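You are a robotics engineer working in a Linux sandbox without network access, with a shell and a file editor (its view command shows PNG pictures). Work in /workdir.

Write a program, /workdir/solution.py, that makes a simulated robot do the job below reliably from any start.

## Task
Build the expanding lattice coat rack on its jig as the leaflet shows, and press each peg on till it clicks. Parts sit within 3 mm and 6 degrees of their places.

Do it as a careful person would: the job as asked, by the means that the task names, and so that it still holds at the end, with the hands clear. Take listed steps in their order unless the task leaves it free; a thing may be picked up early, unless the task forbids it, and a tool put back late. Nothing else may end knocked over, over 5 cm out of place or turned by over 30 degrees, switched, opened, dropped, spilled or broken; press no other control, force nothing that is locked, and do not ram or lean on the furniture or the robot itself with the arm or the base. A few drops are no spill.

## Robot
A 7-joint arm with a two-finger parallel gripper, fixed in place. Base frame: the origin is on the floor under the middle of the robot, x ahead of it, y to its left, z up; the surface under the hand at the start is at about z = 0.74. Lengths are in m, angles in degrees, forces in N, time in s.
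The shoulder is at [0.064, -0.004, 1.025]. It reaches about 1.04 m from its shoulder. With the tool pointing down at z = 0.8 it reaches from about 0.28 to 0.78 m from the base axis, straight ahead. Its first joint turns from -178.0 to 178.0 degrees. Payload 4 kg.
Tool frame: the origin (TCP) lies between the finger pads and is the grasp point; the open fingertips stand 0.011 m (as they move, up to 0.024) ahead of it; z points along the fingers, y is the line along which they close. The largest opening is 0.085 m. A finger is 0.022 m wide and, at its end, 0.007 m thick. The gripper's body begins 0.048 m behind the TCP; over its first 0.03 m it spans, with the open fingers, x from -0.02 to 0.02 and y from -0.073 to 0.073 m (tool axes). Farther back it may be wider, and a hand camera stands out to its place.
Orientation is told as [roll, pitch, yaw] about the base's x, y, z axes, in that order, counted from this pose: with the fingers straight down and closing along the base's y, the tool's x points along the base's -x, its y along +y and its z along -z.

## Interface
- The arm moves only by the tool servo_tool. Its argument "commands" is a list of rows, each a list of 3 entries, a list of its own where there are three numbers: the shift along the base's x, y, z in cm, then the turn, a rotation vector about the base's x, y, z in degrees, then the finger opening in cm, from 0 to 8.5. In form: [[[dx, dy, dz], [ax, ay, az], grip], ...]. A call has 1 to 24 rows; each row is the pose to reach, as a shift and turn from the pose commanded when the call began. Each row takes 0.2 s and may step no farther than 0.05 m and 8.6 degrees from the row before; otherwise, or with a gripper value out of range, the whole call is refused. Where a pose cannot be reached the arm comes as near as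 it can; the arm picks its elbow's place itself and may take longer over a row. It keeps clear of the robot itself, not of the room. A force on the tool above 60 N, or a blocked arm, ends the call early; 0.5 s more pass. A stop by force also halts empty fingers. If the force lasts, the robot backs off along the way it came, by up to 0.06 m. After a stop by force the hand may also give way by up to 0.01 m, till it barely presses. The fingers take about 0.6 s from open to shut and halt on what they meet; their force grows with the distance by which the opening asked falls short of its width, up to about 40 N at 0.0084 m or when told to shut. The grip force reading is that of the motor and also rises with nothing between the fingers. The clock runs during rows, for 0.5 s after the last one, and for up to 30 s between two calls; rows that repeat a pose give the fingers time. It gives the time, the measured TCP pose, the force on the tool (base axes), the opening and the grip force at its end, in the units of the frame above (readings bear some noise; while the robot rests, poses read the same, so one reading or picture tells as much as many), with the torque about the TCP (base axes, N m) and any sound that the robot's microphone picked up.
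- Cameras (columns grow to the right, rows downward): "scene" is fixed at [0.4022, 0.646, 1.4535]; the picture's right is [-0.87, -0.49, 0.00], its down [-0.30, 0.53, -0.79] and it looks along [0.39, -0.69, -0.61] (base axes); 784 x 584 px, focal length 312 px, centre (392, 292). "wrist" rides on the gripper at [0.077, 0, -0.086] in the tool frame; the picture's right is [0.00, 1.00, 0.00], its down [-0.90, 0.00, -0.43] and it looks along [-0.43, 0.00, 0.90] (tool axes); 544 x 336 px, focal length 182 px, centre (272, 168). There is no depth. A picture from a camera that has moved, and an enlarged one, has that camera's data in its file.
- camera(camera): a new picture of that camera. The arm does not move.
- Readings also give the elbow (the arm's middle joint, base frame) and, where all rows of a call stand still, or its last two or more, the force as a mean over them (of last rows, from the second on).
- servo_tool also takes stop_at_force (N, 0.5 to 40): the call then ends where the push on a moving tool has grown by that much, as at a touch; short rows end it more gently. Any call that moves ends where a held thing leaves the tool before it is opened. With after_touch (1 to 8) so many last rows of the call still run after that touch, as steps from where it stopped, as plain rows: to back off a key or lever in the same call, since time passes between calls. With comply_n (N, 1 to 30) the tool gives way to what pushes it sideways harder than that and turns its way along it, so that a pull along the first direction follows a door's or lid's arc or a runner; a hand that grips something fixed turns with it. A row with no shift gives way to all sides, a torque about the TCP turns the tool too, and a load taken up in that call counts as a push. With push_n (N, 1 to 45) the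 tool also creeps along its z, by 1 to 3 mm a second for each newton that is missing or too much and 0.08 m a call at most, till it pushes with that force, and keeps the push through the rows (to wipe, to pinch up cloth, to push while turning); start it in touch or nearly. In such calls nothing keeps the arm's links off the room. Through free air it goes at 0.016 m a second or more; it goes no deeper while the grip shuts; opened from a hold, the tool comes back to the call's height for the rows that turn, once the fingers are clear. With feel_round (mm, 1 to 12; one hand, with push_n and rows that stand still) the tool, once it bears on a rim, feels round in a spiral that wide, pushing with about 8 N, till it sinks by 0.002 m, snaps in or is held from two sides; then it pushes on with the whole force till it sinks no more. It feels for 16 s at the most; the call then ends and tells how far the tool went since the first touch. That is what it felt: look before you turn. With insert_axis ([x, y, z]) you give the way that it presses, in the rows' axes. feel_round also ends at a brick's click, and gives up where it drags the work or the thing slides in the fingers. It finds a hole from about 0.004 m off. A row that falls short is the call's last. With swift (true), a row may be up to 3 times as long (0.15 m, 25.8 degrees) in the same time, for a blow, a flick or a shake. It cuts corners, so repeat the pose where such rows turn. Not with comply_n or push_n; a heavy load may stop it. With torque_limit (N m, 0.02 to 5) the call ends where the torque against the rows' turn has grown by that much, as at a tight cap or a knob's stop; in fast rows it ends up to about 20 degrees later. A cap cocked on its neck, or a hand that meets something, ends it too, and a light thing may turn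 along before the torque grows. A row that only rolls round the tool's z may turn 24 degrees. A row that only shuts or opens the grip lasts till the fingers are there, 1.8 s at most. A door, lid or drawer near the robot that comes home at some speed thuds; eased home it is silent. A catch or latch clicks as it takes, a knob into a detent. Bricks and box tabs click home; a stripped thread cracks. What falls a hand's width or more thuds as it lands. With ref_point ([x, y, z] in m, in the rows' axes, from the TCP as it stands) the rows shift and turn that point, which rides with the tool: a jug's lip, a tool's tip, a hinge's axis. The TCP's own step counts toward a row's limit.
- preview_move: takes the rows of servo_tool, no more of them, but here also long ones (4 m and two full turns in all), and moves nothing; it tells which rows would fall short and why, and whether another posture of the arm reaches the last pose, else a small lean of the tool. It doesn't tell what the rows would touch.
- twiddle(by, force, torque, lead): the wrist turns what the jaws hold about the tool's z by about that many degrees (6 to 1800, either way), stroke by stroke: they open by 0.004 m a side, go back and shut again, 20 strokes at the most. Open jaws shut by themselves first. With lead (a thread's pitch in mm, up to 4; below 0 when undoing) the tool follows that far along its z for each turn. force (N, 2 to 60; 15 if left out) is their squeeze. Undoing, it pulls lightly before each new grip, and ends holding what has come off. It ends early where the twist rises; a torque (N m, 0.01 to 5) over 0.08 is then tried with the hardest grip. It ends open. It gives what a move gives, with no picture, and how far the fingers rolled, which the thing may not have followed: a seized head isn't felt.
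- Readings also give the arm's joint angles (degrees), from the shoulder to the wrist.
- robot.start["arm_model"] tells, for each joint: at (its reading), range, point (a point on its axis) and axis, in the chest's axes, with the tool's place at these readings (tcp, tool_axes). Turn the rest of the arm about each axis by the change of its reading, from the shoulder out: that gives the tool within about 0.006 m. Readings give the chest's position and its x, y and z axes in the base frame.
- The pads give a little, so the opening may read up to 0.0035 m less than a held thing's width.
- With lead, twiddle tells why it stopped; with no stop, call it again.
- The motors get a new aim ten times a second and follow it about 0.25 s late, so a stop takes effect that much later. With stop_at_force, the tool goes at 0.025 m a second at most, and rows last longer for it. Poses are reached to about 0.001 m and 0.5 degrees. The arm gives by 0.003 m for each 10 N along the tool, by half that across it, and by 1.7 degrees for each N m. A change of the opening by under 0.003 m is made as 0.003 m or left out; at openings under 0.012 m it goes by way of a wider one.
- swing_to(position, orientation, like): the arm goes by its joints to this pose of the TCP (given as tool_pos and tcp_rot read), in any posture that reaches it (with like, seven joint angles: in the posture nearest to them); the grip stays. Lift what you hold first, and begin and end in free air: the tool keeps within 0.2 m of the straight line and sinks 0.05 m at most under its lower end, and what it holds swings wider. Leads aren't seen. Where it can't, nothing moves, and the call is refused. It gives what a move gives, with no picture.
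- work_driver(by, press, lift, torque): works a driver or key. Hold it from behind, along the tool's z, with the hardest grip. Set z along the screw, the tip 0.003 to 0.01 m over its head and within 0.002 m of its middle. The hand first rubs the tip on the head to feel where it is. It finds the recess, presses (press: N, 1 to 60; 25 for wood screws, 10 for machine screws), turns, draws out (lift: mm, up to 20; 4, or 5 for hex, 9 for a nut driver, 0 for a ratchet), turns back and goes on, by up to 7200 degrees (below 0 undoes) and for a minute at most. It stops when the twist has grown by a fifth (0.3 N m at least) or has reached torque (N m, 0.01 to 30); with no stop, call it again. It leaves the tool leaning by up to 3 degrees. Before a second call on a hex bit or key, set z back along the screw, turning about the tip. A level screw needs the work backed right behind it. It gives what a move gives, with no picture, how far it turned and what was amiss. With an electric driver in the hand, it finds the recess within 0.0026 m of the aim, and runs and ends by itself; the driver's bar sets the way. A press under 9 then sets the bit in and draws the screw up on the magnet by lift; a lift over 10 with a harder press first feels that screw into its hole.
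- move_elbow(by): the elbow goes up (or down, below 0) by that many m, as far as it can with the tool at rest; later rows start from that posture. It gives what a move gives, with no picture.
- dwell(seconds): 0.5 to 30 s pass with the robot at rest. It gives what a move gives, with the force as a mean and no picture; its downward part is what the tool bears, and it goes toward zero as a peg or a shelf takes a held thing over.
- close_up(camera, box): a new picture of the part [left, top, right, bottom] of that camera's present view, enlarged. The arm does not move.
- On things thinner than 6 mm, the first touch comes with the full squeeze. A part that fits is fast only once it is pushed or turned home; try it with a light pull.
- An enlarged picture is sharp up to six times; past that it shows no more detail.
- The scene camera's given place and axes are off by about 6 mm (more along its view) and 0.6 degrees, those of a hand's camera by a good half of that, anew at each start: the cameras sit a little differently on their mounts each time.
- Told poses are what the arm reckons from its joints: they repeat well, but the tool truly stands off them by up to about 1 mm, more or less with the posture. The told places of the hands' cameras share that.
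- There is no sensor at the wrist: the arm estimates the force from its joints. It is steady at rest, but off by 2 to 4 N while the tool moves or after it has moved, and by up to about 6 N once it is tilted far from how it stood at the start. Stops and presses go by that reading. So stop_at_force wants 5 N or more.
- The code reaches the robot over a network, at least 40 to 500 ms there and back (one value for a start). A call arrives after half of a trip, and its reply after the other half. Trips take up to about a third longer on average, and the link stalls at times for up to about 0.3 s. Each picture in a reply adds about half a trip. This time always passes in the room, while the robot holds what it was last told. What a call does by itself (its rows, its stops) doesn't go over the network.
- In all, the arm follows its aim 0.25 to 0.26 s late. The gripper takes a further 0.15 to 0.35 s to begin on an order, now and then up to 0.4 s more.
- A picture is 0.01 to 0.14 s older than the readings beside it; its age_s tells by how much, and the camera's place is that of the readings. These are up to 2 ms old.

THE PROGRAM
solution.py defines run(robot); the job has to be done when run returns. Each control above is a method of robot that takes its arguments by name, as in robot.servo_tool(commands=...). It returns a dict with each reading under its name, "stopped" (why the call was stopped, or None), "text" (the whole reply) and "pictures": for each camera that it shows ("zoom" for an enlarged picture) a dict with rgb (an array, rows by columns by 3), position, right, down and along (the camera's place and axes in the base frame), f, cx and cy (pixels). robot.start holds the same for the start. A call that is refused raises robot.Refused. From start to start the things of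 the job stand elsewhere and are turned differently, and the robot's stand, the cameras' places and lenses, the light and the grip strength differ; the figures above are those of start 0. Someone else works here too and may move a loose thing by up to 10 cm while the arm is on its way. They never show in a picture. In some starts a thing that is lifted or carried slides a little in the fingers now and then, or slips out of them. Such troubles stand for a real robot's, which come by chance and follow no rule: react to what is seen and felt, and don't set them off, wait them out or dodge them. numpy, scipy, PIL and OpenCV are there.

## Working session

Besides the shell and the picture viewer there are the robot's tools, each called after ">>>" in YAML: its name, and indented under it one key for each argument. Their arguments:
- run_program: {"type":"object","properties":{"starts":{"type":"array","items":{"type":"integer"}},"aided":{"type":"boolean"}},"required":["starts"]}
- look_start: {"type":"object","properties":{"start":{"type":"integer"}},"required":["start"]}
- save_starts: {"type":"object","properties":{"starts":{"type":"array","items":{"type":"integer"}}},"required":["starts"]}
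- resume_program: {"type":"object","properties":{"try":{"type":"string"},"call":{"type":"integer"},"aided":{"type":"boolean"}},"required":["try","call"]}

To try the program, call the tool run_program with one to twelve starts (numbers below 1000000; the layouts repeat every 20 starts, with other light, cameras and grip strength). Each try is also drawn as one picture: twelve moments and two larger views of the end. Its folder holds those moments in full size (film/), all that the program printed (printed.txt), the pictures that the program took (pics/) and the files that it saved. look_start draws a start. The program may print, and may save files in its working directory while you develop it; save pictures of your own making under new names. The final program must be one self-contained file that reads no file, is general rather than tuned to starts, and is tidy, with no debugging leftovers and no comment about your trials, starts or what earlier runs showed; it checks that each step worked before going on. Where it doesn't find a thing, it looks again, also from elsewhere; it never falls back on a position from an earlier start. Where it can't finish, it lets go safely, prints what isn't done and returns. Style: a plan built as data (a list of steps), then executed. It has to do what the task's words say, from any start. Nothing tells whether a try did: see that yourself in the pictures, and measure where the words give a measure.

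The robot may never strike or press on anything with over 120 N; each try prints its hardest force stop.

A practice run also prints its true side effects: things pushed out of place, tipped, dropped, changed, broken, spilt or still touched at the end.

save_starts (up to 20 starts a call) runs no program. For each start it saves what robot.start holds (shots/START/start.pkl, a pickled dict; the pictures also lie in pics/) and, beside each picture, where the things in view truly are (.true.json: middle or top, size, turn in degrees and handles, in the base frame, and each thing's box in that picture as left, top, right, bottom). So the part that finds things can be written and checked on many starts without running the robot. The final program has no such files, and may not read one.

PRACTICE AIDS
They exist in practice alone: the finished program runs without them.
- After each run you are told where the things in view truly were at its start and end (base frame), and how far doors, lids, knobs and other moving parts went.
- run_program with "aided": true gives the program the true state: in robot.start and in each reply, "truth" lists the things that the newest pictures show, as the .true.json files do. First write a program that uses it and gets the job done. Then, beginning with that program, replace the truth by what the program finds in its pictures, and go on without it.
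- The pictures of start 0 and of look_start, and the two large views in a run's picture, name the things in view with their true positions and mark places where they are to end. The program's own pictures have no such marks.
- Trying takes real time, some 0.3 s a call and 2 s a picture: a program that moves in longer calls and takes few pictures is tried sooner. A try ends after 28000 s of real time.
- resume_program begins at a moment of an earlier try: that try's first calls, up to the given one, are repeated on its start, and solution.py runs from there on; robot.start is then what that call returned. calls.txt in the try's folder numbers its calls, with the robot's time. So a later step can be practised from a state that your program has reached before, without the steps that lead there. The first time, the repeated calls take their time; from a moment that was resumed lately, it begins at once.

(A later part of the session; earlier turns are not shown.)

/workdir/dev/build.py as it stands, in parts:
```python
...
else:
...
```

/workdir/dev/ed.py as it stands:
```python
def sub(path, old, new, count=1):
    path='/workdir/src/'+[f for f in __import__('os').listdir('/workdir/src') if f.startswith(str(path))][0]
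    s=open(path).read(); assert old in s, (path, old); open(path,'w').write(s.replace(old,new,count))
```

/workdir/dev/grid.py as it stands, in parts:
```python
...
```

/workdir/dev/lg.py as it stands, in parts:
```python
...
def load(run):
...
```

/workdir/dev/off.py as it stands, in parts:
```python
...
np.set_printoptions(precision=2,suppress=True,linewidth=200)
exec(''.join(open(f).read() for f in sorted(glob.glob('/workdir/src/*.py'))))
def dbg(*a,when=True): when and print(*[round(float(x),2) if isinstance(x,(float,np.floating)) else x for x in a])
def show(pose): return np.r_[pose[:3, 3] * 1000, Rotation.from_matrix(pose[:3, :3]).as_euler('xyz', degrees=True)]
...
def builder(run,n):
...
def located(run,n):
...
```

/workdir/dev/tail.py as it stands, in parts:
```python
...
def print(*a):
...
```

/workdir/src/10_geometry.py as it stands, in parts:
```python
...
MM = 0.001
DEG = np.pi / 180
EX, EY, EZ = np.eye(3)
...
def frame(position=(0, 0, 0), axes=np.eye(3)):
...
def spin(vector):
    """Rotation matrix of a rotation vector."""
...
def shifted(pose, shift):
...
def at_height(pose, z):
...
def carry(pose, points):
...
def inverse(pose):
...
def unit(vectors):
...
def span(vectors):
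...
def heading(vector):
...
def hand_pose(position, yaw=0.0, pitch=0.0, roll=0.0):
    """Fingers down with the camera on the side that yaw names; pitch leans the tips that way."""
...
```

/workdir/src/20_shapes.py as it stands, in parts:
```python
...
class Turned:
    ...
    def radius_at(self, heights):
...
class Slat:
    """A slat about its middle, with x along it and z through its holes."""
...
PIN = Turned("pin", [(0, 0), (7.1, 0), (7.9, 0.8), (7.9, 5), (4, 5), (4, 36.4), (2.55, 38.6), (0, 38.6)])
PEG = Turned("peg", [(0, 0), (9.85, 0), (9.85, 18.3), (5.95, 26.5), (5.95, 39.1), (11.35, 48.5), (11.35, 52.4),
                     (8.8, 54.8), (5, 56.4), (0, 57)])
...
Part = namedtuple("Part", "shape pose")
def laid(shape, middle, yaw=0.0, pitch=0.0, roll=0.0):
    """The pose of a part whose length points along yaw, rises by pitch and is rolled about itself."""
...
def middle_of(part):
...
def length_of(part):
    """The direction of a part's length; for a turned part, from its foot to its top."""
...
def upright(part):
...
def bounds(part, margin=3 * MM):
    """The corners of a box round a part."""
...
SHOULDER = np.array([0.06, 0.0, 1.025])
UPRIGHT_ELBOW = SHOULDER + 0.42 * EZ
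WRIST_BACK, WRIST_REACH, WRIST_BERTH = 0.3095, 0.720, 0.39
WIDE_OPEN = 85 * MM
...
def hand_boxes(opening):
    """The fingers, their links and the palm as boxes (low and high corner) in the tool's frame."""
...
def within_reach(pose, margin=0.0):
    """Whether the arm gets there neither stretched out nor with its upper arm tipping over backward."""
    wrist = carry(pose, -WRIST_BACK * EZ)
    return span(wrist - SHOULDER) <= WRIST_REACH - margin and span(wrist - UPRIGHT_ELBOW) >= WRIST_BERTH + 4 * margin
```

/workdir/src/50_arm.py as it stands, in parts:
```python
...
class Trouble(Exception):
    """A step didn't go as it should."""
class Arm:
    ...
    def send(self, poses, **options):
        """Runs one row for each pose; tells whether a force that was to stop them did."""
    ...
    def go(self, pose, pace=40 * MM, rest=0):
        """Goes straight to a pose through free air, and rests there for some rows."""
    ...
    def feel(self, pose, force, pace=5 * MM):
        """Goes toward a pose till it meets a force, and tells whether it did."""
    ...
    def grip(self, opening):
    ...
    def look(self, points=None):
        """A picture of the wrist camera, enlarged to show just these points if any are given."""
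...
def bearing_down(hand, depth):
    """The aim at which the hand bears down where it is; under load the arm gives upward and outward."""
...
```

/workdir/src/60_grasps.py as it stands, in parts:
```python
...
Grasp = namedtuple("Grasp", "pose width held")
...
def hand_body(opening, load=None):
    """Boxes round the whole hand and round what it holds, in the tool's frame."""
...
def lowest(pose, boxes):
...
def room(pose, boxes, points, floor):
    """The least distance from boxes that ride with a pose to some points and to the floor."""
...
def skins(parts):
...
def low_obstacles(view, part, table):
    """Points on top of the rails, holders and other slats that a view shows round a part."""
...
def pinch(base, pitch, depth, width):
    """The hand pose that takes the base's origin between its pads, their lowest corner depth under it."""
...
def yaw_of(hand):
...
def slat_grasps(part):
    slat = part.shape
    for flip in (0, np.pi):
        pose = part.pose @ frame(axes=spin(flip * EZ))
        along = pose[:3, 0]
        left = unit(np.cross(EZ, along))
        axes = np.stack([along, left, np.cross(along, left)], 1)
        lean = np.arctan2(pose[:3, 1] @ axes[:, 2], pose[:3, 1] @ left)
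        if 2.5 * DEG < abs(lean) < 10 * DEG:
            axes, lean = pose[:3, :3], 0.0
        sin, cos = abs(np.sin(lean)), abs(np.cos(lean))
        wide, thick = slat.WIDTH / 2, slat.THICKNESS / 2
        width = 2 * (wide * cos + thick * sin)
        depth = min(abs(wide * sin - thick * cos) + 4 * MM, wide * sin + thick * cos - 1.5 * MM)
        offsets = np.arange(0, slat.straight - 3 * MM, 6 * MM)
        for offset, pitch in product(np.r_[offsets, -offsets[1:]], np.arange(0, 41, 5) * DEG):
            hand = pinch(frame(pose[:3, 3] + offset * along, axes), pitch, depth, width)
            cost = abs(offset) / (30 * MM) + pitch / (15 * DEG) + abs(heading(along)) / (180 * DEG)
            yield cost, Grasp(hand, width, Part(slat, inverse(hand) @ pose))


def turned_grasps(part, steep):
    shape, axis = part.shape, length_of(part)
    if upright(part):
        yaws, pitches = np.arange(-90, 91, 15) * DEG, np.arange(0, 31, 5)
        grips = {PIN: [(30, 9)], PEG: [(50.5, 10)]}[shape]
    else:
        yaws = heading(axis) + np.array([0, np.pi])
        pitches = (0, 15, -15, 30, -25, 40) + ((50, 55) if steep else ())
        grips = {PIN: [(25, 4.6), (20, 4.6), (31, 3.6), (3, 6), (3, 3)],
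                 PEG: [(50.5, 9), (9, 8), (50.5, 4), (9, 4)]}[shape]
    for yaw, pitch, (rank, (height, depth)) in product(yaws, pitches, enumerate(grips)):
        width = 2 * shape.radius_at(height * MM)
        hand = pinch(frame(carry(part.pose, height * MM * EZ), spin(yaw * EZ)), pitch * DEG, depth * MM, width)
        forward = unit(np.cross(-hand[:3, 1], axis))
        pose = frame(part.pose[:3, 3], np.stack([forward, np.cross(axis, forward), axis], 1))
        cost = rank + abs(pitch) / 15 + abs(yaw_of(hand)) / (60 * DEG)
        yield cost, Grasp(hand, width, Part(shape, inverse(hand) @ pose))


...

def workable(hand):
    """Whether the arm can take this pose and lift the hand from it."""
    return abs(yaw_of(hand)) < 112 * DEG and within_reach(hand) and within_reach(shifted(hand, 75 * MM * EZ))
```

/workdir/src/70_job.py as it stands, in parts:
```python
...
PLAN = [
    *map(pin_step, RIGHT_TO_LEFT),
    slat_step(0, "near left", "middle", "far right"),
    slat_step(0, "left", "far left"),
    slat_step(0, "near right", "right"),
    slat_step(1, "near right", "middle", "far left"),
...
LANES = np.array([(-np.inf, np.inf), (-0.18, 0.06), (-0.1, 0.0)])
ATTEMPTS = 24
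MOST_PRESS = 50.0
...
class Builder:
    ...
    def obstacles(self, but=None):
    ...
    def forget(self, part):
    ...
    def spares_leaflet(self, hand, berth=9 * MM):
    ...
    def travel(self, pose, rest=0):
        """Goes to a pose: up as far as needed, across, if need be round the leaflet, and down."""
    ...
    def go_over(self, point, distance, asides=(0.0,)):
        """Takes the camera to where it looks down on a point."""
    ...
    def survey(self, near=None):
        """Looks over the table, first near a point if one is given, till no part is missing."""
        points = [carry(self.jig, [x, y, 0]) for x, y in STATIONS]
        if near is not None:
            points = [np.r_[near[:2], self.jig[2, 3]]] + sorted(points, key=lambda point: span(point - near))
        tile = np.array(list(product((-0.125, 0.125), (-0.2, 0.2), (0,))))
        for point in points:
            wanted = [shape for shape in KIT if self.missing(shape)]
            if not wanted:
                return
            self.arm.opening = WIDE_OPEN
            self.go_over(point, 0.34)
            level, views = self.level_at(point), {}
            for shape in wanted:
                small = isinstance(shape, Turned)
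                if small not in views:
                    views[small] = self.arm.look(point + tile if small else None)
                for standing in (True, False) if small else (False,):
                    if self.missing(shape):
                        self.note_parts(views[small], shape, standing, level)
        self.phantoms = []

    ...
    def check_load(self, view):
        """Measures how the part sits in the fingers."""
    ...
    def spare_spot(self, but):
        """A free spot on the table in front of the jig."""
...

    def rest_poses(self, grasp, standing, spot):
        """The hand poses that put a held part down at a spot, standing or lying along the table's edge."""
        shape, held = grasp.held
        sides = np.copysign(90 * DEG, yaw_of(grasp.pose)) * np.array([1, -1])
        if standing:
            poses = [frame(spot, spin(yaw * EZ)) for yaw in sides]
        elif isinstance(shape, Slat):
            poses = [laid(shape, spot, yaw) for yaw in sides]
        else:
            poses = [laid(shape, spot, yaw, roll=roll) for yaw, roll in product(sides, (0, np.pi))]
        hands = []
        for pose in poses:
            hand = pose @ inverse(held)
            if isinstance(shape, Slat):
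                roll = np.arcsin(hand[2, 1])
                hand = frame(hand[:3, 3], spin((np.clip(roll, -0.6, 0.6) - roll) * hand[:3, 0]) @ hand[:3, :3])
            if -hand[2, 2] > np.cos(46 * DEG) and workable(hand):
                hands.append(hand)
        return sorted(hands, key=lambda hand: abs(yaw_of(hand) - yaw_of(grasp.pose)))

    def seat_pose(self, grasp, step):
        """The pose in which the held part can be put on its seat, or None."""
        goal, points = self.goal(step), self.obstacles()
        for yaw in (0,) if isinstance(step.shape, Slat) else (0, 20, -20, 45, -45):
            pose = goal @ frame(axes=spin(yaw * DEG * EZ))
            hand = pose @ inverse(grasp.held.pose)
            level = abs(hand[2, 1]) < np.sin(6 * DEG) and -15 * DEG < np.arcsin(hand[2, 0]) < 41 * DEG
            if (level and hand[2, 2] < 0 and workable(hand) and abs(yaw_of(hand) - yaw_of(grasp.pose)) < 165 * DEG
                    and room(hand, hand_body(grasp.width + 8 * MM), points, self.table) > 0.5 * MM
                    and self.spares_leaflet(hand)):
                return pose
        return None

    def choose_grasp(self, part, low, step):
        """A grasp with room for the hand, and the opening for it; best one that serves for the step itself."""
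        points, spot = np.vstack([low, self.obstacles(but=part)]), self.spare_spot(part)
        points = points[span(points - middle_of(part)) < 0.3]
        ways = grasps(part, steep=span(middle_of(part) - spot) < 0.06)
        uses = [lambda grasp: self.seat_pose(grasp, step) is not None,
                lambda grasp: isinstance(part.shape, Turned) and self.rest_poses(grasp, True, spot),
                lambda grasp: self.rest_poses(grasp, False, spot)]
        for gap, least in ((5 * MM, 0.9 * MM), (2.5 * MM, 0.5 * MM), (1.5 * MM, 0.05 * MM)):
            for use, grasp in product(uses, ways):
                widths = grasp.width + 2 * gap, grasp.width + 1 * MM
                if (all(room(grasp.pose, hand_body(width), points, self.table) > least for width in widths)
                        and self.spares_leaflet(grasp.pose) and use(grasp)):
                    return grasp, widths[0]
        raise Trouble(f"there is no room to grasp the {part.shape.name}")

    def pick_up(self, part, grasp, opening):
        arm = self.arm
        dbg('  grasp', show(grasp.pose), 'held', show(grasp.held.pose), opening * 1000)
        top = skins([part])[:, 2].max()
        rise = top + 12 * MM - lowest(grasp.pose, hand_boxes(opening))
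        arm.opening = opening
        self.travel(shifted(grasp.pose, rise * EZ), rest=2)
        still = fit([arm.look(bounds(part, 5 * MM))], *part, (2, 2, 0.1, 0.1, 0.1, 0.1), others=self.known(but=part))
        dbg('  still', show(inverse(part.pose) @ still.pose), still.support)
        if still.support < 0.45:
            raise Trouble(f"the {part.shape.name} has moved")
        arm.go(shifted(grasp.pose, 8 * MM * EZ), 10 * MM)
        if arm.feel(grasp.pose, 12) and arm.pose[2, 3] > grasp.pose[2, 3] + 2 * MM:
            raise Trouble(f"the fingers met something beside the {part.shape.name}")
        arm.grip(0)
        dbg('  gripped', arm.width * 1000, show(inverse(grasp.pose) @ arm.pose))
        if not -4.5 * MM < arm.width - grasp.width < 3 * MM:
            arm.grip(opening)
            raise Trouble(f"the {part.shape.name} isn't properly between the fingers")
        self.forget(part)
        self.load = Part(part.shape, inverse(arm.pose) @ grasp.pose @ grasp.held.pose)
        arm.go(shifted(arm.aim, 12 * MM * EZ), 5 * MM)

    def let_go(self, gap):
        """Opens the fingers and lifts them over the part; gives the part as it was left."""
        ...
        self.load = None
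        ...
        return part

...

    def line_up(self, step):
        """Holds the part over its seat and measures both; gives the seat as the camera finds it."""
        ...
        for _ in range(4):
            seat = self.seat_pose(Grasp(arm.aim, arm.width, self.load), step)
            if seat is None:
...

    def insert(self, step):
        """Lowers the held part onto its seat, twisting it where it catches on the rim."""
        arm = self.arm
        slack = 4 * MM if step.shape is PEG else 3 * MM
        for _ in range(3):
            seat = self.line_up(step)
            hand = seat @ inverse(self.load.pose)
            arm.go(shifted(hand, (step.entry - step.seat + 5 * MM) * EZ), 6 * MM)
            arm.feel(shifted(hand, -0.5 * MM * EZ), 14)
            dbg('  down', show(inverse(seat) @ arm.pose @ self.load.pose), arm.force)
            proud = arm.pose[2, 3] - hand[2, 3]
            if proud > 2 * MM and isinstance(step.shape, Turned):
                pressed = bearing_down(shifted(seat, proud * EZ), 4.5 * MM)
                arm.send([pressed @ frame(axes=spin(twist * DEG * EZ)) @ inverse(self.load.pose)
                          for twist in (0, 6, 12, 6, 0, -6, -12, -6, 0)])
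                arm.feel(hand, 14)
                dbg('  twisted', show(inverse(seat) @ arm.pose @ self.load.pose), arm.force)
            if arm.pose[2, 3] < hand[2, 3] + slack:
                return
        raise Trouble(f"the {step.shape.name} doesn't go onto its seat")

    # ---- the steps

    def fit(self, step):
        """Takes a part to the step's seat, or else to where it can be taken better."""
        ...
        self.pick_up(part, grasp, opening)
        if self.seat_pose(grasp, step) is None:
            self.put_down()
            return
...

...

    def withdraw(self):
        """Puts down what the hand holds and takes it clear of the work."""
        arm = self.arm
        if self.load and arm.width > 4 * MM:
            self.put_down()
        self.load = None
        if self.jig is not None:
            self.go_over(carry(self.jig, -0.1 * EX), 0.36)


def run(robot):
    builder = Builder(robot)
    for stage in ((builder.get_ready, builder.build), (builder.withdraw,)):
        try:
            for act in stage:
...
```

```bash
cd /workdir && cat > /tmp/e.py <<'E'
exec(open('/workdir/dev/ed.py').read())
def cut(n,a,b,new):
    import os
    p='/workdir/src/'+[f for f in os.listdir('/workdir/src') if f.startswith(str(n))][0]
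    s=open(p).read(); i=s.index(a); j=s.index(b,i); open(p,'w').write(s[:i]+new+s[j:])
cut(20,'WRIST_BACK, WRIST_REACH, WRIST_BERTH','WIDE_OPEN','''WRIST_BACK, WRIST_REACH, WRIST_NEAREST, WRIST_BERTH = 0.3095, 0.72, 0.33, 0.39
''')
cut(20,'    """Whether the arm gets there neither','\n\n# ----' if False else '    wrist = carry','''    """Whether the arm gets there neither stretched out, nor folded up, nor tipping over backward."""
''')
sub(20,'''    return span(wrist - SHOULDER) <= WRIST_REACH - margin and span(wrist - UPRIGHT_ELBOW) >= WRIST_BERTH + 4 * margin
''','''    return (WRIST_NEAREST + 4 * margin <= span(wrist - SHOULDER) <= WRIST_REACH - margin
            and span(wrist - UPRIGHT_ELBOW) >= WRIST_BERTH + 4 * margin)
''')
sub(60,'np.arange(0, 41, 5) * DEG):','np.arange(0, 56, 5) * DEG):')
cut(60,'def turned_grasps','def workable','''def grasps_across(part, steep):
    """Grasps round a turned part; each grip is a height on the part and the pads' depth there, in mm."""
    shape, axis = part.shape, length_of(part)
    if upright(part):
        yaws, pitches, rolls = np.arange(-90, 91, 15) * DEG, np.arange(0, 31, 5), (0,)
        grips = {PIN: [(30, 9)], PEG: [(50.5, 10)]}[shape]
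    else:
        yaws, rolls = heading(axis) + np.array([0, np.pi]), (0, 15, -15, 22, -22)
        pitches = (0, 15, -15, 30, -25, 40) + ((50, 55) if steep else ())
        grips = {PIN: [(25, 4.6), (20, 4.6), (31, 3.6), (3, 6), (3, 3)],
                 PEG: [(50.5, 9), (9, 8), (50.5, 4), (9, 4)]}[shape]
    for yaw, pitch, roll, (rank, (height, depth)) in product(yaws, pitches, rolls, enumerate(grips)):
        width = 2 * shape.radius_at(height * MM)
        base = frame(carry(part.pose, height * MM * EZ), spin(yaw * EZ) @ spin(roll * DEG * EX))
        hand = pinch(base, pitch * DEG, depth * MM, width)
        forward = unit(np.cross(-hand[:3, 1], axis))
        pose = frame(part.pose[:3, 3], np.stack([forward, np.cross(axis, forward), axis], 1))
        cost = rank + abs(pitch) / 15 + abs(roll) / 5 + abs(yaw_of(hand)) / (60 * DEG)
        yield cost, Grasp(hand, width, Part(shape, inverse(hand) @ pose))


def grasps_endwise(part):
    """Grasps that take a lying turned part between its two ends."""
    shape, axis = part.shape, length_of(part)
    if abs(axis[2]) > np.sin(15 * DEG):
        return
    stances = [(pitch, 0) for pitch in (0, 15, -15, 30, 40, 50)] + [(0, 6), (0, -6)]
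    depths = {PIN: (4.4, 3), PEG: (9, 4)}[shape]
    for side, (pitch, offset), (rank, depth) in product((1, -1), stances, enumerate(depths)):
        base = frame(middle_of(part), spin((heading(axis) + side * 90 * DEG) * EZ)) @ frame(offset * MM * EX)
        hand = pinch(base, pitch * DEG, depth * MM, shape.length)
        cost = 5 + 2 * rank + abs(pitch) / 15 + abs(offset) / 6 + abs(yaw_of(hand)) / (60 * DEG)
        yield cost, Grasp(hand, shape.length, Part(shape, inverse(hand) @ part.pose))


def grasps(part, steep):
    """The ways to take a part that the arm reaches, the best first; steep allows a strongly leaning hand."""
    if isinstance(part.shape, Slat):
        ranked = slat_grasps(part)
    else:
        ranked = chain(grasps_across(part, steep), grasps_endwise(part))
    return [grasp for _, grasp in sorted(ranked, key=lambda pair: pair[0]) if workable(grasp.pose)]


def resting(grasp, spot, standing):
    """The hand pose that holds a part over a spot, upright or lying along the table's edge. Or None."""
    ahead, across, down = length_of(grasp.held)
    yaw = np.copysign(90 * DEG, yaw_of(grasp.pose))
    if standing:
        pitch = np.arctan2(ahead, -down)
        if isinstance(grasp.held.shape, Slat) or abs(across) > 0.5 or abs(pitch) > 46 * DEG:
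            return None
    elif abs(across) > 0.7:
        yaw = pitch = 0.0
    else:
        pitch = np.clip(np.arctan2(down * np.sign(ahead), abs(ahead)), -45 * DEG, 58 * DEG)
    hand = hand_pose((0, 0, 0), yaw, pitch)
    return shifted(hand, spot - carry(hand, middle_of(grasp.held)))


''')
cut(70,'    def rest_poses','    def seat_pose','')
cut(70,'        uses = [lambda','        raise Trouble(f"there is no room','''        uses = [lambda grasp: self.seat_pose(grasp, step) is not None,
                lambda grasp: resting(grasp, spot, standing=True) is not None,
                lambda grasp: True]
        for gap, least in ((5 * MM, 0.9 * MM), (2.5 * MM, 0.5 * MM), (1.5 * MM, 0.05 * MM)):
            roomy = [grasp for grasp in ways if self.spares_leaflet(grasp.pose)
                     and all(room(grasp.pose, hand_body(grasp.width + extra), points, self.table) > least
                             for extra in (2 * gap, 1 * MM))]
            for use, grasp in product(uses, roomy):
                if use(grasp):
                    return grasp, grasp.width + 2 * gap
''')
cut(70,'        if not -4.5 * MM < arm.width - grasp.width','        arm.go(shifted(arm.aim, 12 * MM * EZ), 5 * MM)','''        held = inverse(arm.pose) @ grasp.pose @ grasp.held.pose
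        if isinstance(part.shape, Slat) and abs(arm.width - Slat.THICKNESS) < 2.5 * MM:
            held = frame(held[:3, 3], np.stack([held[:3, 0], np.cross(EY, held[:3, 0]), EY], 1))
        elif not -4.5 * MM < arm.width - grasp.width < 3 * MM:
            arm.grip(opening)
            raise Trouble(f"the {part.shape.name} isn't properly between the fingers")
        self.forget(part)
        self.load = Part(part.shape, held)
''')
cut(70,'    def let_go','    def line_up','''    def as_held(self):
        return Grasp(self.arm.aim, self.arm.width, self.load)

    def let_go(self, gap):
        """Opens the fingers and lifts them over the part; gives the part as it was left."""
        arm, part = self.arm, Part(self.load.shape, self.arm.pose @ self.load.pose)
        on_edge = isinstance(part.shape, Slat) and arm.width < 16 * MM
        self.load = None
        arm.grip(min(arm.width + 2 * gap, WIDE_OPEN))
        if on_edge:
            part = self.tip_over(part, gap)
        rise = skins([part])[:, 2].max() + 15 * MM - lowest(arm.aim, hand_boxes(arm.opening))
        arm.go(shifted(arm.aim, rise * EZ), 10 * MM, rest=1)
        return part

    def tip_over(self, part, gap):
        """Lays a slat that stands on edge between the open fingers flat, by pushing its upper edge aside."""
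        arm = self.arm
        way = arm.aim[:3, 1] * -np.sign(arm.aim[0, 1])
        arm.go(shifted(arm.aim, (self.table + 16 * MM - lowest(arm.aim, hand_boxes(arm.opening))) * EZ), 10 * MM)
        arm.go(shifted(arm.aim, (gap + 14 * MM) * way), 4 * MM)
        middle = np.r_[(middle_of(part) + 16 * MM * way)[:2], self.table + Slat.THICKNESS / 2]
        return Part(part.shape, laid(part.shape, middle, heading(length_of(part))))

    def put_down(self):
        """Puts the held part on a free spot, standing if it can, to be taken anew."""
        arm, spot = self.arm, self.spare_spot(None)

        def touching():
            hand = resting(self.as_held(), spot, standing=True)
            hand = resting(self.as_held(), spot, standing=False) if hand is None else hand
            bottom = min(skins([Part(self.load.shape, hand @ self.load.pose)])[:, 2].min(),
                         lowest(hand, hand_body(arm.width)) - 0.5 * MM)
            return shifted(hand, (self.table + 0.5 * MM - bottom) * EZ)

        self.travel(shifted(touching(), 25 * MM * EZ), rest=2)
        try:
            self.check_load(arm.look(bounds(Part(self.load.shape, arm.pose @ self.load.pose), 12 * MM)))
        except Trouble as trouble:
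            print(f"Putting it down by feel: {trouble}.")
        hand = touching()
        dbg('  put down', show(hand), show(hand @ self.load.pose))
        arm.go(shifted(hand, 15 * MM * EZ), 10 * MM)
        arm.feel(hand, 8)
        self.loose.insert(0, self.let_go(14 * MM))

''')
sub(70,'seat = self.seat_pose(Grasp(arm.aim, arm.width, self.load), step)','seat = self.seat_pose(self.as_held(), step)')
sub(70,'if self.seat_pose(grasp, step) is None:\n            self.put_down()','if self.seat_pose(self.as_held(), step) is None:\n            self.put_down()')
cut(70,'    def insert','    # ---- the steps','''    def insert(self, step):
        """Lowers the held part onto its seat; where it catches, twists it under a growing push."""
        arm = self.arm
        pushes, snug, slack = EASING.get(step.shape, ((), 0, 2.5))
        for _ in range(3):
            seat = self.line_up(step)
            hand = seat @ inverse(self.load.pose)
            arm.go(shifted(hand, (step.entry - step.seat + 5 * MM) * EZ), 6 * MM)
            arm.feel(shifted(hand, -0.5 * MM * EZ), 14)
            dbg('  down', show(inverse(seat) @ arm.pose @ self.load.pose), arm.force)
            for push in pushes:
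                proud = arm.pose[2, 3] - hand[2, 3]
                if proud < snug * MM:
                    break
                pressed = bearing_down(shifted(seat, proud * EZ), push * MM)
                arm.send([pressed @ frame(axes=spin(twist * DEG * EZ)) @ inverse(self.load.pose)
                          for twist in (0, 6, 12, 6, 0, -6, -12, -6, 0)])
                dbg('  twisted', push, show(inverse(seat) @ arm.pose @ self.load.pose), arm.force)
                arm.go(arm.pose)
            if arm.clicks or arm.pose[2, 3] < hand[2, 3] + slack * MM:
                return
        raise Trouble(f"the {step.shape.name} doesn't go onto its seat")

''')
sub(70,'''ATTEMPTS = 24''','''# How a turned part that catches is eased on, in mm: how far the arm bears down at each go, the height over
# the seat at which that isn't needed, and the height up to which the part may be let go.
EASING = {PIN: ((4.5, 4.5), 2.0, 3.0), PEG: ((4.5, 8.0, 11.0), 1.2, 4.0)}
ATTEMPTS = 24''')
cut(70,'    def withdraw','\n\ndef run','''    def withdraw(self):
        """Puts down what the hand holds, if need be right where it is, and takes the hand clear of the work."""
        arm = self.arm
        if self.load and arm.width > 4 * MM:
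            try:
                self.put_down()
            except Trouble:
                if self.load:
                    arm.feel(at_height(arm.aim, self.table), 8)
                    self.let_go(14 * MM)
        self.load = None
        if self.jig is not None:
            self.go_over(carry(self.jig, -0.1 * EX), 0.36)
''')
E
python /tmp/e.py; cat >> dev/ed.py <<'E'
def cut(n,a,b,new):
    import os
    p='/workdir/src/'+[f for f in os.listdir('/workdir/src') if f.startswith(str(n))][0]
    s=open(p).read(); i=s.index(a); j=s.index(b,i); open(p,'w').write(s[:i]+new+s[j:])
E
cat > /tmp/g.py <<'E'
exec(open('/workdir/dev/off.py').read())
import time
for run,n0,n,k in (('015_start2',248,252,11),('015_start2',255,259,11),('015_start2',233,238,11),('015_start7',207,211,7),('015_start9',425,429,15),('015_start9',569,572,25),('015_start0',23,36,0)):
    b,V=builder(run,n0)
    try: part=located(run,n)
    except IndexError: continue
    b.loose=[p for p in b.loose if span(middle_of(p)-middle_of(part))>.02]+[part]
    low=low_obstacles(V[n],part,b.table); t=time.time()
    try:
        g,o=b.choose_grasp(part,low,PLAN[k]); print(run,n,show(g.pose),round(g.width*1000,1),round(o*1000,1),'direct',b.seat_pose(g,PLAN[k]) is not None,'rest',show(resting(g,b.spare_spot(part),False)),round(time.time()-t,1))
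    except Trouble as e: print(run,n,e,round(time.time()-t,1))
E
python /tmp/g.py
```

```text
015_start2 252 [ 817.47 -444.47  772.62  180.    -48.2     8.1 ] 22.3 32.3 direct False rest [450.27 -36.33 759.03 180.   -55.    90.  ] 0.1
015_start2 259 [ 609.72 -456.47  765.61  180.     -5.      3.3 ] 10.2 15.2 direct False rest [450.27 -26.33 755.23 180.    -5.    90.  ] 1.0
015_start2 238 [ 609.44 -456.7   768.55  180.     -4.9     3.6 ] 23.9 33.9 direct False rest [450.27 -26.63 758.76 180.    -5.    90.  ] 0.6
015_start7 211 [ 536.81 -215.01  768.64  180.      0.     -0.8 ] 24.0 34.0 direct False rest [450.12  53.12 758.5  180.     0.   -90.  ] 2.2
015_start9 429 [ 792.87   -0.21  770.57 -164.5   -14.48  -79.86] 19.7 24.7 direct False rest [448.92  -3.04 761.93 180.   -12.68 -90.  ] 0.3
015_start9 572 there is no room to grasp the peg 0.4
```

```bash
cd /workdir && cat > /tmp/g.py <<'E'
exec(open('/workdir/dev/off.py').read())
run='015_start9'
b,V=builder(run,569)
part=located(run,572); print(show(part.pose),middle_of(part),length_of(part)); b.loose=[p for p in b.loose if span(middle_of(p)-middle_of(part))>.02]+[part]
low=low_obstacles(V[572],part,b.table)
pts=np.vstack([low,b.obstacles(but=part)])
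R=[]
for g in grasps(part,True):
    R.append((round(1000*room(g.pose,hand_body(30*MM),b.leaflet,-np.inf),1),round(1000*room(g.pose,hand_body(g.width+5*MM),b.leaflet,-np.inf),1),round(1000*room(g.pose,hand_body(g.width+5*MM),pts,b.table),1),round(g.width*1000),show(g.pose)))
for r in sorted(R,key=lambda r:-min(r[0]/4,r[2]))[:14]: print(*r)
E
python /tmp/g.py; python dev/lg.py pics 015_start9 427 429 570 572 23 574
```

```text
[796.7   7.6 749.6   1.1  87.6 -74.7] [ 0.8  -0.02  0.75] [ 0.25 -0.97  0.04]
5.7 4.9 2.7 57 [801.58 -20.54 768.55 180.   -30.    14.2 ]
3.5 3.5 2.4 57 [800.57 -20.79 762.77 180.   -15.    14.2 ]
2.9 2.9 7.4 57 [802.56 -20.29 767.77 180.   -15.    14.2 ]
4.9 5.3 0.7 57 [798.78 -21.25 763.55 180.   -30.    14.2 ]
3.9 3.6 0.7 20 [ 794.07   -2.34  768.59 -165.      0.    -75.8 ]
3.9 3.6 0.7 20 [794.07  -2.34 768.59 165.     0.   104.2 ]
2.0 2.0 2.0 23 [802.87 -39.61 772.61 163.53  24.09  97.32]
1.6 1.6 2.0 23 [ 802.6   -38.46  772.53 -162.81  -28.88  -84.3 ]
1.5 1.5 2.1 23 [ 803.19  -40.44  772.2  -164.5   -14.48  -79.77]
1.5 1.5 2.1 23 [803.19 -40.44 772.2  164.5   14.48 100.23]
0.0 0.0 2.4 23 [ 807.1   -33.52  767.52 -180.    -40.    -75.8 ]
0.0 0.0 0.7 23 [806.85 -32.52 766.02 180.   -50.   -75.8 ]
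0.0 0.0 0.0 20 [ 796.96    6.58  766.87 -180.    -40.    -75.8 ]
0.0 0.0 7.4 23 [ 807.32  -34.37  772.52 -180.    -40.    -75.8 ]
```

View /tmp/a.png

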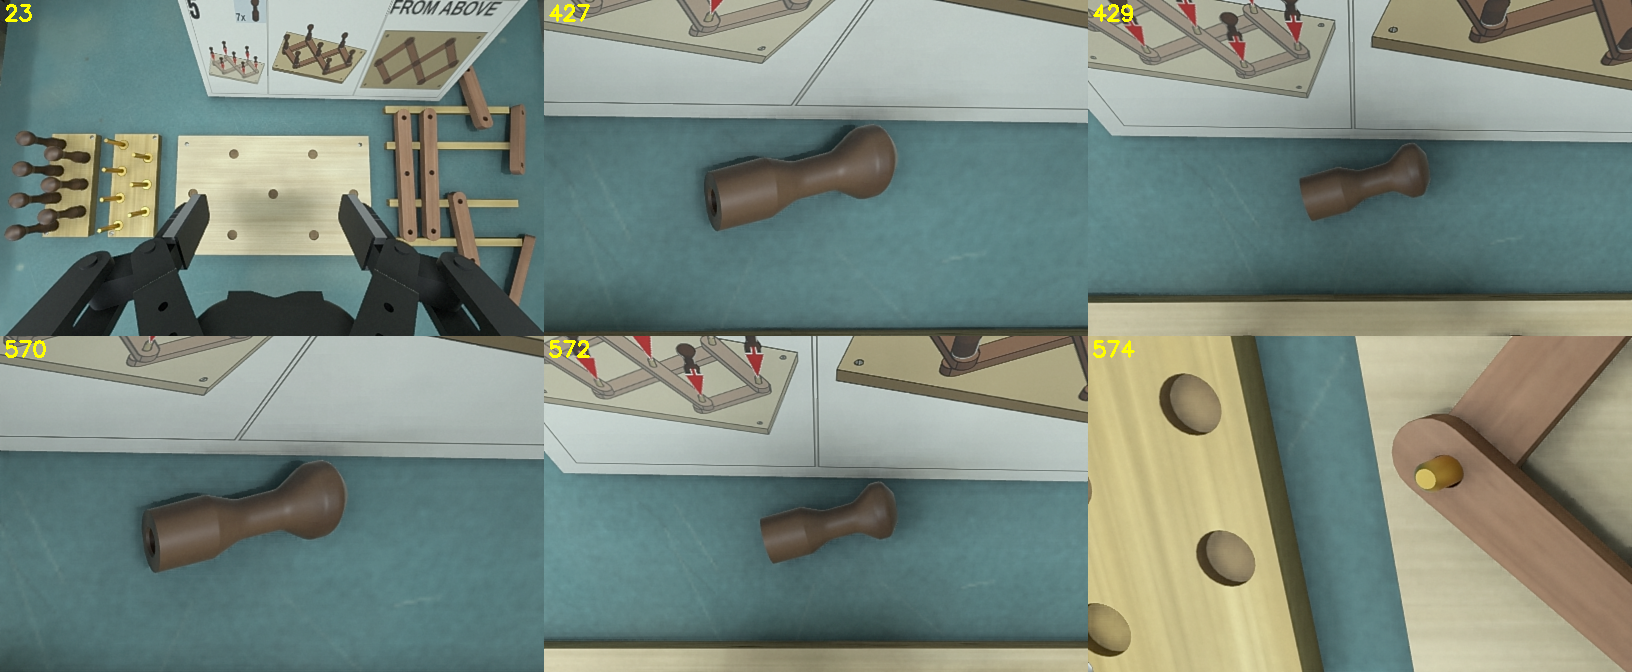

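```bash
cd /workdir && cat > /tmp/e.py <<'E'
exec(open('/workdir/dev/ed.py').read())
cut(70,'        for gap, least in ((5 * MM','            for use, grasp in product(uses, roomy)','''        for gap, least, berth in CLEARANCES:
            roomy = [grasp for grasp in ways
                     if room(grasp.pose, hand_body(grasp.width + 2 * gap), self.leaflet, -np.inf) > berth
                     and all(room(grasp.pose, hand_body(grasp.width + extra), points, self.table) > least
                             for extra in (2 * gap, 1 * MM))]
''')
sub(70,'''ATTEMPTS = 24''','''# The gap between each open finger and the part, and the hand's least distance to low things and to the leaflet.
CLEARANCES = np.array([(5, 0.9, 9), (2.5, 0.5, 5), (1.5, 0.05, 3)]) * MM
ATTEMPTS = 24''')
E
python /tmp/e.py; python dev/build.py dev
```

```text
(no output)
```

>>> run_program:
  starts: [2,7,9,16]

```text
start 2: the program ran to its end; ended at 747 s after 520 calls; force stops 0; side effects: none; picture: runs/016_start2/film.png
truly, at the start (base frame, m): pivot pin middle [0.596, 0.237, 0.766], turned -90.0 degrees; pivot pin middle [0.642, 0.237, 0.766], turned -90.0 degrees; pivot pin middle [0.688, 0.237, 0.766], turned -90.0 degrees; pivot pin middle [0.734, 0.237, 0.766], turned -90.0 degrees; pivot pin middle [0.619, 0.193, 0.766], turned -90.0 degrees; pivot pin middle [0.665, 0.193, 0.766], turned -90.0 degrees; pivot pin middle [0.711, 0.193, 0.766], turned -90.0 degrees; short slat middle [0.826, -0.443, 0.753], turned 8.0 degrees; long slat middle [0.684, -0.319, 0.755], turned 2.0 degrees; short slat middle [0.611, -0.456, 0.75], turned 4.0 degrees; short slat middle [0.765, -0.385, 0.755], turned 6.0 degrees; long slat middle [0.653, -0.226, 0.755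], turned -1.0 degrees; short slat middle [0.594, -0.381, 0.755], turned 10.0 degrees; coat peg middle [0.596, 0.347, 0.775], turned 0.0 degrees; coat peg middle [0.642, 0.347, 0.775], turned 0.0 degrees; coat peg middle [0.688, 0.347, 0.775], turned 0.0 degrees
truly, at the end (base frame, m): short slat middle [0.684, -0.127, 0.77], turned -136.0 degrees; long slat middle [0.65, -0.025, 0.77], turned 45.0 degrees; short slat middle [0.616, 0.077, 0.77], turned 45.0 degrees; short slat middle [0.616, -0.127, 0.76], turned -45.0 degrees; long slat middle [0.65, -0.025, 0.76], turned -45.0 degrees; short slat middle [0.684, 0.077, 0.76], turned -45.0 degrees; coat peg middle [0.581, 0.042, 0.804], turned 0.0 degrees; coat peg middle [0.649, -0.025, 0.804], turned 0.0 degrees; coat peg middle [0.717, 0.043, 0.804], turned -1.0 degrees; coat peg middle [0.649, 0.111, 0.804], turned 0.0 degrees; coat peg middle [0.718, -0.092, 0.804], turned 0.0 degrees; coat peg middle [0.649, -0.161, 0.804], turned 0.0 degrees; coat peg middle [0.581, -0.093, 0.804], turned -1.0 degrees
[520] The rack is built and every peg has clicked.

start 7: the program ran to its end; ended at 734 s after 515 calls; force stops 0; side effects: none; picture: runs/016_start7/film.png
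truly, at the start (base frame, m): pivot pin middle [0.596, 0.237, 0.766], turned -90.0 degrees; pivot pin middle [0.642, 0.237, 0.766], turned -90.0 degrees; pivot pin middle [0.688, 0.237, 0.766], turned -90.0 degrees; pivot pin middle [0.734, 0.237, 0.766], turned -90.0 degrees; pivot pin middle [0.619, 0.193, 0.766], turned -90.0 degrees; pivot pin middle [0.666, 0.193, 0.766], turned -93.0 degrees; pivot pin middle [0.711, 0.193, 0.766], turned -90.0 degrees; short slat middle [0.82, -0.442, 0.753], turned -2.0 degrees; long slat middle [0.751, -0.306, 0.755], turned 8.0 degrees; short slat middle [0.617, -0.454, 0.75], turned 1.0 degrees; short slat middle [0.836, -0.378, 0.752], turned 5.0 degrees; long slat middle [0.615, -0.216, 0.75], turned -1.0 degrees; short slat middle [0.545, -0.309, 0.752], turned -33.0 degrees; coat peg middle [0.596, 0.347, 0.775], turned 0.0 degrees; coat peg middle [0.642, 0.347, 0.775], turned 0.0 degrees; coat peg middle [0.688, 0.347, 0.775], turned 0.0 degrees
truly, at the end (base frame, m): short slat middle [0.683, -0.127, 0.77], turned 45.0 degrees; long slat middle [0.649, -0.025, 0.77], turned 45.0 degrees; short slat middle [0.615, 0.077, 0.77], turned 45.0 degrees; short slat middle [0.616, -0.127, 0.76], turned -45.0 degrees; long slat middle [0.65, -0.025, 0.76], turned -45.0 degrees; short slat middle [0.684, 0.077, 0.76], turned -45.0 degrees; coat peg middle [0.582, 0.043, 0.804], turned 0.0 degrees; coat peg middle [0.649, -0.025, 0.804], turned 0.0 degrees; coat peg middle [0.717, 0.043, 0.804], turned -1.0 degrees; coat peg middle [0.649, 0.111, 0.804], turned 0.0 degrees; coat peg middle [0.718, -0.093, 0.804], turned -1.0 degrees; coat peg middle [0.649, -0.16, 0.804], turned -16.0 degrees; coat peg middle [0.581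, -0.093, 0.804], turned 0.0 degrees; leaflet middle [0.877, 0.077, 0.873], turned -92.0 degrees
[169] Trying to fit the long slat at near left - middle - far right: the arm stopped: stopped in row 12: the held thing left the tool; the commanded pose is
[273] Putting it down by feel: the short slat can't be made out in the fingers.
[515] The rack is built and every peg has clicked.

start 9: the program ran to its end; ended at 1155 s after 712 calls; force stops 0; side effects: none; picture: runs/016_start9/film.png
truly, at the start (base frame, m): pivot pin middle [0.596, 0.237, 0.766], turned -90.0 degrees; pivot pin middle [0.642, 0.237, 0.766], turned -90.0 degrees; pivot pin middle [0.688, 0.237, 0.766], turned -90.0 degrees; pivot pin middle [0.734, 0.237, 0.766], turned -90.0 degrees; pivot pin middle [0.619, 0.193, 0.766], turned -90.0 degrees; pivot pin middle [0.665, 0.193, 0.766], turned -90.0 degrees; pivot pin middle [0.711, 0.192, 0.766], turned -93.0 degrees; short slat middle [0.747, -0.451, 0.753], turned -13.0 degrees; long slat middle [0.687, -0.292, 0.755], turned -2.0 degrees; short slat middle [0.522, -0.438, 0.75], turned -20.0 degrees; short slat middle [0.825, -0.38, 0.753], turned 6.0 degrees; long slat middle [0.685, -0.25, 0.755], turned 0.0 degrees; short slat middle [0.591, -0.342, 0.755], turned 8.0 degrees; coat peg middle [0.596, 0.347, 0.775], turned 0.0 degrees; coat peg middle [0.642, 0.347, 0.775], turned 0.0 degrees; coat peg middle [0.688, 0.347, 0.775], turned 0.0 degrees
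truly, at the end (base frame, m): short slat middle [0.683, -0.127, 0.77], turned 45.0 degrees; long slat middle [0.65, -0.025, 0.77], turned 45.0 degrees; short slat middle [0.616, 0.077, 0.77], turned -135.0 degrees; short slat middle [0.616, -0.127, 0.76], turned -45.0 degrees; long slat middle [0.65, -0.025, 0.76], turned -45.0 degrees; short slat middle [0.684, 0.077, 0.76], turned -45.0 degrees; coat peg middle [0.581, 0.043, 0.805], turned 0.0 degrees; coat peg middle [0.649, -0.025, 0.804], turned 0.0 degrees; coat peg middle [0.717, 0.043, 0.804], turned 1.0 degrees; coat peg middle [0.649, 0.111, 0.804], turned -80.0 degrees; coat peg middle [0.717, -0.092, 0.804], turned 17.0 degrees; coat peg middle [0.649, -0.16, 0.804], turned 0.0 degrees; coat peg middle [0.581, -0.092, 0.804], turned 16.0 degrees
[114] Trying to fit the pin at far left: the arm stopped: stopped in row 5: the held thing left the tool; the commanded pose is now the measured one.
[128] Trying to fit the pin at far left: the pin isn't where it was.
[140] Trying to fit the pin at far left: the pin isn't where it was.
[154] Trying to fit the pin at far left: the pin isn't where it was.
[170] Trying to fit the pin at far left: the pin isn't where it was.
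[241] Trying to fit the pin at left: no pin is in sight.
[635] Trying to fit the peg at left: the arm stopped: stopped in row 10: the held thing left the tool; the commanded pose is now the measured one.
[712] The rack is built and every peg has clicked.

start 16: the program ran to its end; ended at 685 s after 494 calls; force stops 0; side effects: none; picture: runs/016_start16/film.png
truly, at the start (base frame, m): pivot pin middle [0.596, 0.237, 0.766], turned -90.0 degrees; pivot pin middle [0.642, 0.237, 0.766], turned -90.0 degrees; pivot pin middle [0.688, 0.237, 0.766], turned -90.0 degrees; pivot pin middle [0.734, 0.237, 0.766], turned -90.0 degrees; pivot pin middle [0.619, 0.193, 0.766], turned -90.0 degrees; pivot pin middle [0.665, 0.193, 0.766], turned -90.0 degrees; pivot pin middle [0.711, 0.193, 0.766], turned -90.0 degrees; short slat middle [0.788, -0.455, 0.75], turned 4.0 degrees; long slat middle [0.686, -0.309, 0.755], turned -2.0 degrees; short slat middle [0.539, -0.431, 0.752], turned 10.0 degrees; short slat middle [0.901, -0.273, 0.745], turned 5.0 degrees; long slat middle [0.685, -0.25, 0.755], turned 0.0 degrees; short slat middle [0.623, -0.371, 0.755], turned -3.0 degrees; coat peg middle [0.596, 0.347, 0.775], turned 0.0 degrees; coat peg middle [0.642, 0.347, 0.775], turned 0.0 degrees; coat peg middle [0.688, 0.347, 0.775], turned 0.0 degrees
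truly, at the end (base frame, m): short slat middle [0.684, -0.127, 0.77], turned 45.0 degrees; long slat middle [0.649, -0.025, 0.77], turned 45.0 degrees; short slat middle [0.616, 0.077, 0.77], turned 45.0 degrees; short slat middle [0.616, -0.127, 0.76], turned -45.0 degrees; long slat middle [0.65, -0.025, 0.76], turned -45.0 degrees; short slat middle [0.684, 0.077, 0.76], turned -45.0 degrees; coat peg middle [0.581, 0.043, 0.804], turned 0.0 degrees; coat peg middle [0.65, -0.024, 0.804], turned 0.0 degrees; coat peg middle [0.717, 0.043, 0.804], turned 0.0 degrees; coat peg middle [0.649, 0.111, 0.805], turned 0.0 degrees; coat peg middle [0.717, -0.093, 0.804], turned 0.0 degrees; coat peg middle [0.65, -0.161, 0.804], turned 0.0 degrees; coat peg middle [0.582, -0.093, 0.804], turned 0.0 degrees
[494] The rack is built and every peg has clicked.
```

```bash
cd /workdir; awk -F'[][ ]' '$2>=112 && $2<=300' runs/016_start9/dbg.txt | grep -E "##|spotted|located|put down|grasp" | cut -c1-150 | head -70
```

```text
[114 208s] ## Trying to fit the pin at far left: the arm stopped: stopped in row 5: the held thing left the tool; the commanded pose is now the measur
[122 214s]   spotted pin False [ 695.   169.8  769.9 -177.4   85.8    0.7] 0.24 0.76 0.15 False
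[122 214s]   spotted pin False [ 689.5  172.7  755.   179.    82.3 -178.8] 0.24 0.72 0.16 False
[124 221s]   spotted pin False [688.1 134.1 759.    2.6  63.6  89.9] 0.41 0.76 0.74 False
[128 228s]   located pin [689.9 151.3 734.9   0.1  42.   84.2] 0.48 0.53 0.89
[128 228s]   located pin [ 694.6  171.3  756.1 -176.    78.3   -2. ] 0.27 0.48 0.17
[128 228s] ## Trying to fit the pin at far left: the pin isn't where it was.
[136 237s]   spotted pin True [695.2 183.1 744.3  -0.   -0.    0. ] 0.3 0.72 0.59 False
[140 242s]   located pin [709.6 192.6 751.8  -0.    0.   -0. ] 0.34 0.28 0.0
[140 242s]   located pin [692.2 182.9 715.3   0.   -0.   -0. ] 0.31 0.35 0.95
[140 242s] ## Trying to fit the pin at far left: the pin isn't where it was.
[148 250s]   spotted pin True [618.  193.1 751.4   0.   -0.   -0. ] 0.36 0.73 0.0 False
[148 250s]   spotted pin True [662.8 193.  754.8   0.1   0.    0. ] 0.36 0.74 0.0 False
[148 250s]   spotted pin True [708.8 193.2 747.5   0.   -0.   -0. ] 0.32 0.74 0.0 False
[150 254s]   spotted pin False [ 692.2  137.9  746.5 -179.5   71.4  -90. ] 0.38 0.71 0.54 False
[154 262s]   located pin [690.4 142.8 758.8 177.2  81.4 -96. ] 0.48 0.5 0.77
[154 262s]   located pin [693.  173.2 756.6 -26.4  88.  153.7] 0.27 0.51 0.14
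[154 262s] ## Trying to fit the pin at far left: the pin isn't where it was.
[162 271s]   spotted pin True [648.5 111.8 750.    0.   -0.   -0. ] 0.31 0.73 0.0 False
[166 283s]   spotted pin False [688.  135.  756.8   3.6  62.8  89.9] 0.42 0.76 0.74 True
[166 283s]   spotted pin False [689.6 165.6 767.4  16.   86.9   9.2] 0.34 0.71 0.14 False
[166 283s]   spotted pin False [ 692.8  182.7  766.2 -177.4   38.5   90.3] 0.32 0.78 0.94 False
[170 292s]   located pin [689.7 144.1 741.8  -2.1  71.5  83.1] 0.46 0.48 0.86
[170 292s]   located pin [ 694.6  170.4  757.8 -175.7   79.5   -1.3] 0.25 0.47 0.17
[170 292s] ## Trying to fit the pin at far left: the pin isn't where it was.
[178 301s]   spotted pin True [617.1 193.1 750.4   0.   -0.1  -0. ] 0.36 0.73 0.0 False
[182 312s]   spotted pin False [688.2 133.  760.7   3.2  63.4  89.9] 0.42 0.7 0.71 True
[182 312s]   spotted pin False [ 691.7  163.5  768.7 -178.6   85.9   -1.5] 0.36 0.72 0.15 False
[182 312s]   spotted pin False [694.9 191.5 752.2 158.8  81.9  61.8] 0.34 0.71 0.94 True
[186 324s]   spotted pin True [730.1 340.9 747.8   0.    0.    0. ] 0.16 0.74 0.0 True
[188 328s]   spotted pin True [922.1 116.9 748.3  -0.   -0.   -0. ] 0.22 0.72 0.0 False
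[188 328s]   spotted pin False [691.9 147.9 749.8 174.9  83.9 -90.4] 0.49 0.72 0.82 True
[188 328s]   spotted pin False [686.2 194.  736.5   8.   74.  -75.1] 0.35 0.76 0.93 True
[208 376s]   located pin [595.  237.5 747.8   0.1   0.1   0. ] 0.58 0.92 0.45
[208 376s]   grasp [595.1 237.4 792.2 180.    0.    0. ] held [  -0.    -0.1   44.4 -179.9   -0.1    0. ] 18.0
[226 399s]   located pin [733.1 237.5 747.4   0.1   0.1   0. ] 0.79 0.92 1.0
[226 399s]   grasp [731.8 237.4 792.6 180.   -5.    0. ] held [  -2.7   -0.    45.2 -179.9   -5.1    0. ] 18.0
[241 420s] ## Trying to fit the pin at left: no pin is in sight.
[251 427s]   spotted pin True [706.1 190.2 755.9   0.   -0.   -0. ] 0.2 0.71 0.0 False
[251 427s]   spotted pin False [682.5 162.1 780.8 178.3  70.5 -10.2] 0.27 0.76 0.1 False
[253 432s]   spotted pin False [687.6 133.6 759.6   4.2  62.3  89.9] 0.4 0.76 0.75 False
[257 439s]   located pin [693.  182.6 761.7 179.7  60.7  84.5] 0.49 0.91 1.0
[257 439s]   grasp [691.  160.9 768.2 180.    0.   84.8] held [ 21.8   0.    6.5   0.   60.7 180. ] 18.0
[267 459s]   put down [449.4 -14.9 770.1 180.   24.4  90. ] [449.1  -4.5 748.6  90.  -89.8   0.2]
[275 472s]   located pin [ 449.     0.2  749.  -179.7   82.6   89.7] 0.41 0.92 0.97
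[275 472s]   grasp [ 448.7  -35.8  763.6 -180.   -55.    89.4] held [  8.7   0.   37.8 180.   42.4   0. ] 18.0
[285 491s]   put down [449.4  -3.8 773.1 180.   42.3  90. ] [449.1 -23.8 740.2   0.1   0.   89.8]
[293 504s]   located pin [449.2 -22.9 740.6   0.1   0.1   0. ] 0.62 0.97 0.87
[293 504s]   grasp [449.2 -22.9 785.  180.    0.    0. ] held [  -0.1   -0.    44.4 -179.9   -0.1    0. ] 18.0
```

```bash
cd /workdir && for r in 016_start2 016_start7 016_start9 016_start16; do echo == $r; awk '/fit the peg/{p=1} p' runs/$r/dbg.txt | grep -E "  down|twisted|in place fit the peg|press 0.0|heard" | awk '/  down/{printf "\n"} {gsub(/[][]/," "); if($3=="down") printf "down %s F%s |",$6,$12; else if($3=="twisted") printf " tw%s %s F%s |",$4,$7,$13; else if($3=="press") printf " press0 %s",$7; else if ($3=="in") printf " seen %s |", $(NF-6); else printf " SNAP"}'; echo; done
```

```text
== 016_start2

down 2.3 F3.5 | tw4.5 -0.2 F3.5 | seen -0.3 | press0 6. SNAP
down 2.3 F3. | tw4.5 -0.5 F2.8 | seen -0.5 | press0 5.8 SNAP
down 2.7 F5.2 | tw4.5 2. F3.2 | tw8.0 -0.9 F6.8 | seen -0.7 | press0 7. SNAP
down 2.9 F6.5 | tw4.5 0.2 F4.1 | seen -0.2 | press0 6.6 SNAP
down 2.8 F2.1 | tw4.5 1.9 F3.3 | tw8.0 -0.8 F4. | seen -1.1 | press0 6.3 SNAP
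down 2.8 F5.7 | tw4.5 0.1 F4.2 | seen -0.1 | press0 6.5 SNAP
down 2.6 F4.1 | tw4.5 -0.2 F3.4 | seen -0.3 | press0 6.6 SNAP
== 016_start7

down 1.4 F2.5 | tw4.5 -0.5 F2.1 | seen -0.7 | press0 7.1 SNAP
down 2.9 F3.9 | tw4.5 0.3 F1. | seen -0.3 | press0 5.9 SNAP
down 0.8 F3.5 | seen 0.5 | press0 6.4 SNAP
down 2.5 F3.5 | tw4.5 0. F1.1 | seen -0.5 | press0 6.7 SNAP
down 2.5 F2.5 | tw4.5 -0.2 F1.3 | seen -0.5 | press0 6.4 SNAP
down 2.2 F4.5 | tw4.5 -0.4 F2.7 | seen -0.3 | press0 6.9 SNAP
down 2.3 F3.1 | tw4.5 -0.2 F0.8 | seen -0.7 | press0 7. SNAP
== 016_start9

down 2.7 F3.7 | tw4.5 -0.2 F1. | seen -0.2 | press0 6. SNAP
down 3.8 F3.9 | tw4.5 3. F1.9 | tw8.0 0.1 F5.5 | seen -0.6 | press0 6.6 SNAP
down 2.5 F5.5 | tw4.5 -0.1 F3.4 | seen 0. | press0 6.3 SNAP
down 2.8 F5.2 | tw4.5 0.3 F2. | seen -0.2 | press0 6.4 SNAP
down 2. F2.8 | tw4.5 -0.8 F2.2 | seen -1. | press0 6. SNAP
down 1.7 F1.2 | tw4.5 -1. F1.3 | seen -0.8 | press0 6.3 SNAP seen -0.8 | seen 5.6 | seen 0.6 |
down 2.6 F2.5 | tw4.5 -0.2 F2.4 | seen -0.2 | press0 6.3 SNAP
== 016_start16

down 2.8 F8.6 | tw4.5 0.4 F6.1 | seen -0.1 | press0 6.2 SNAP
down 2.1 F5.9 | tw4.5 -0.6 F4.1 | seen -0.4 | press0 6.4 SNAP
down 3. F8.1 | tw4.5 2.2 F7.4 | tw8.0 -1. F8.4 | seen -0.8 | press0 6.9 SNAP
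down 2. F6.5 | tw4.5 -0.4 F5.9 | seen -1.3 | press0 6.2 SNAP
down 2.8 F6.6 | tw4.5 -0.2 F4.2 | seen -0.2 | press0 6.7 SNAP
down 3. F7.7 | tw4.5 2.1 F5.5 | tw8.0 -1.1 F9. | seen -1.1 | press0 5.8 SNAP
down 1.1 F5.7 | seen 0.7 | press0 6.6 SNAP
```

```bash
cd /workdir && python dev/lg.py pics 016_start9 122 124 126 128 152 154 255 257 253
```

```text
(no output)
```

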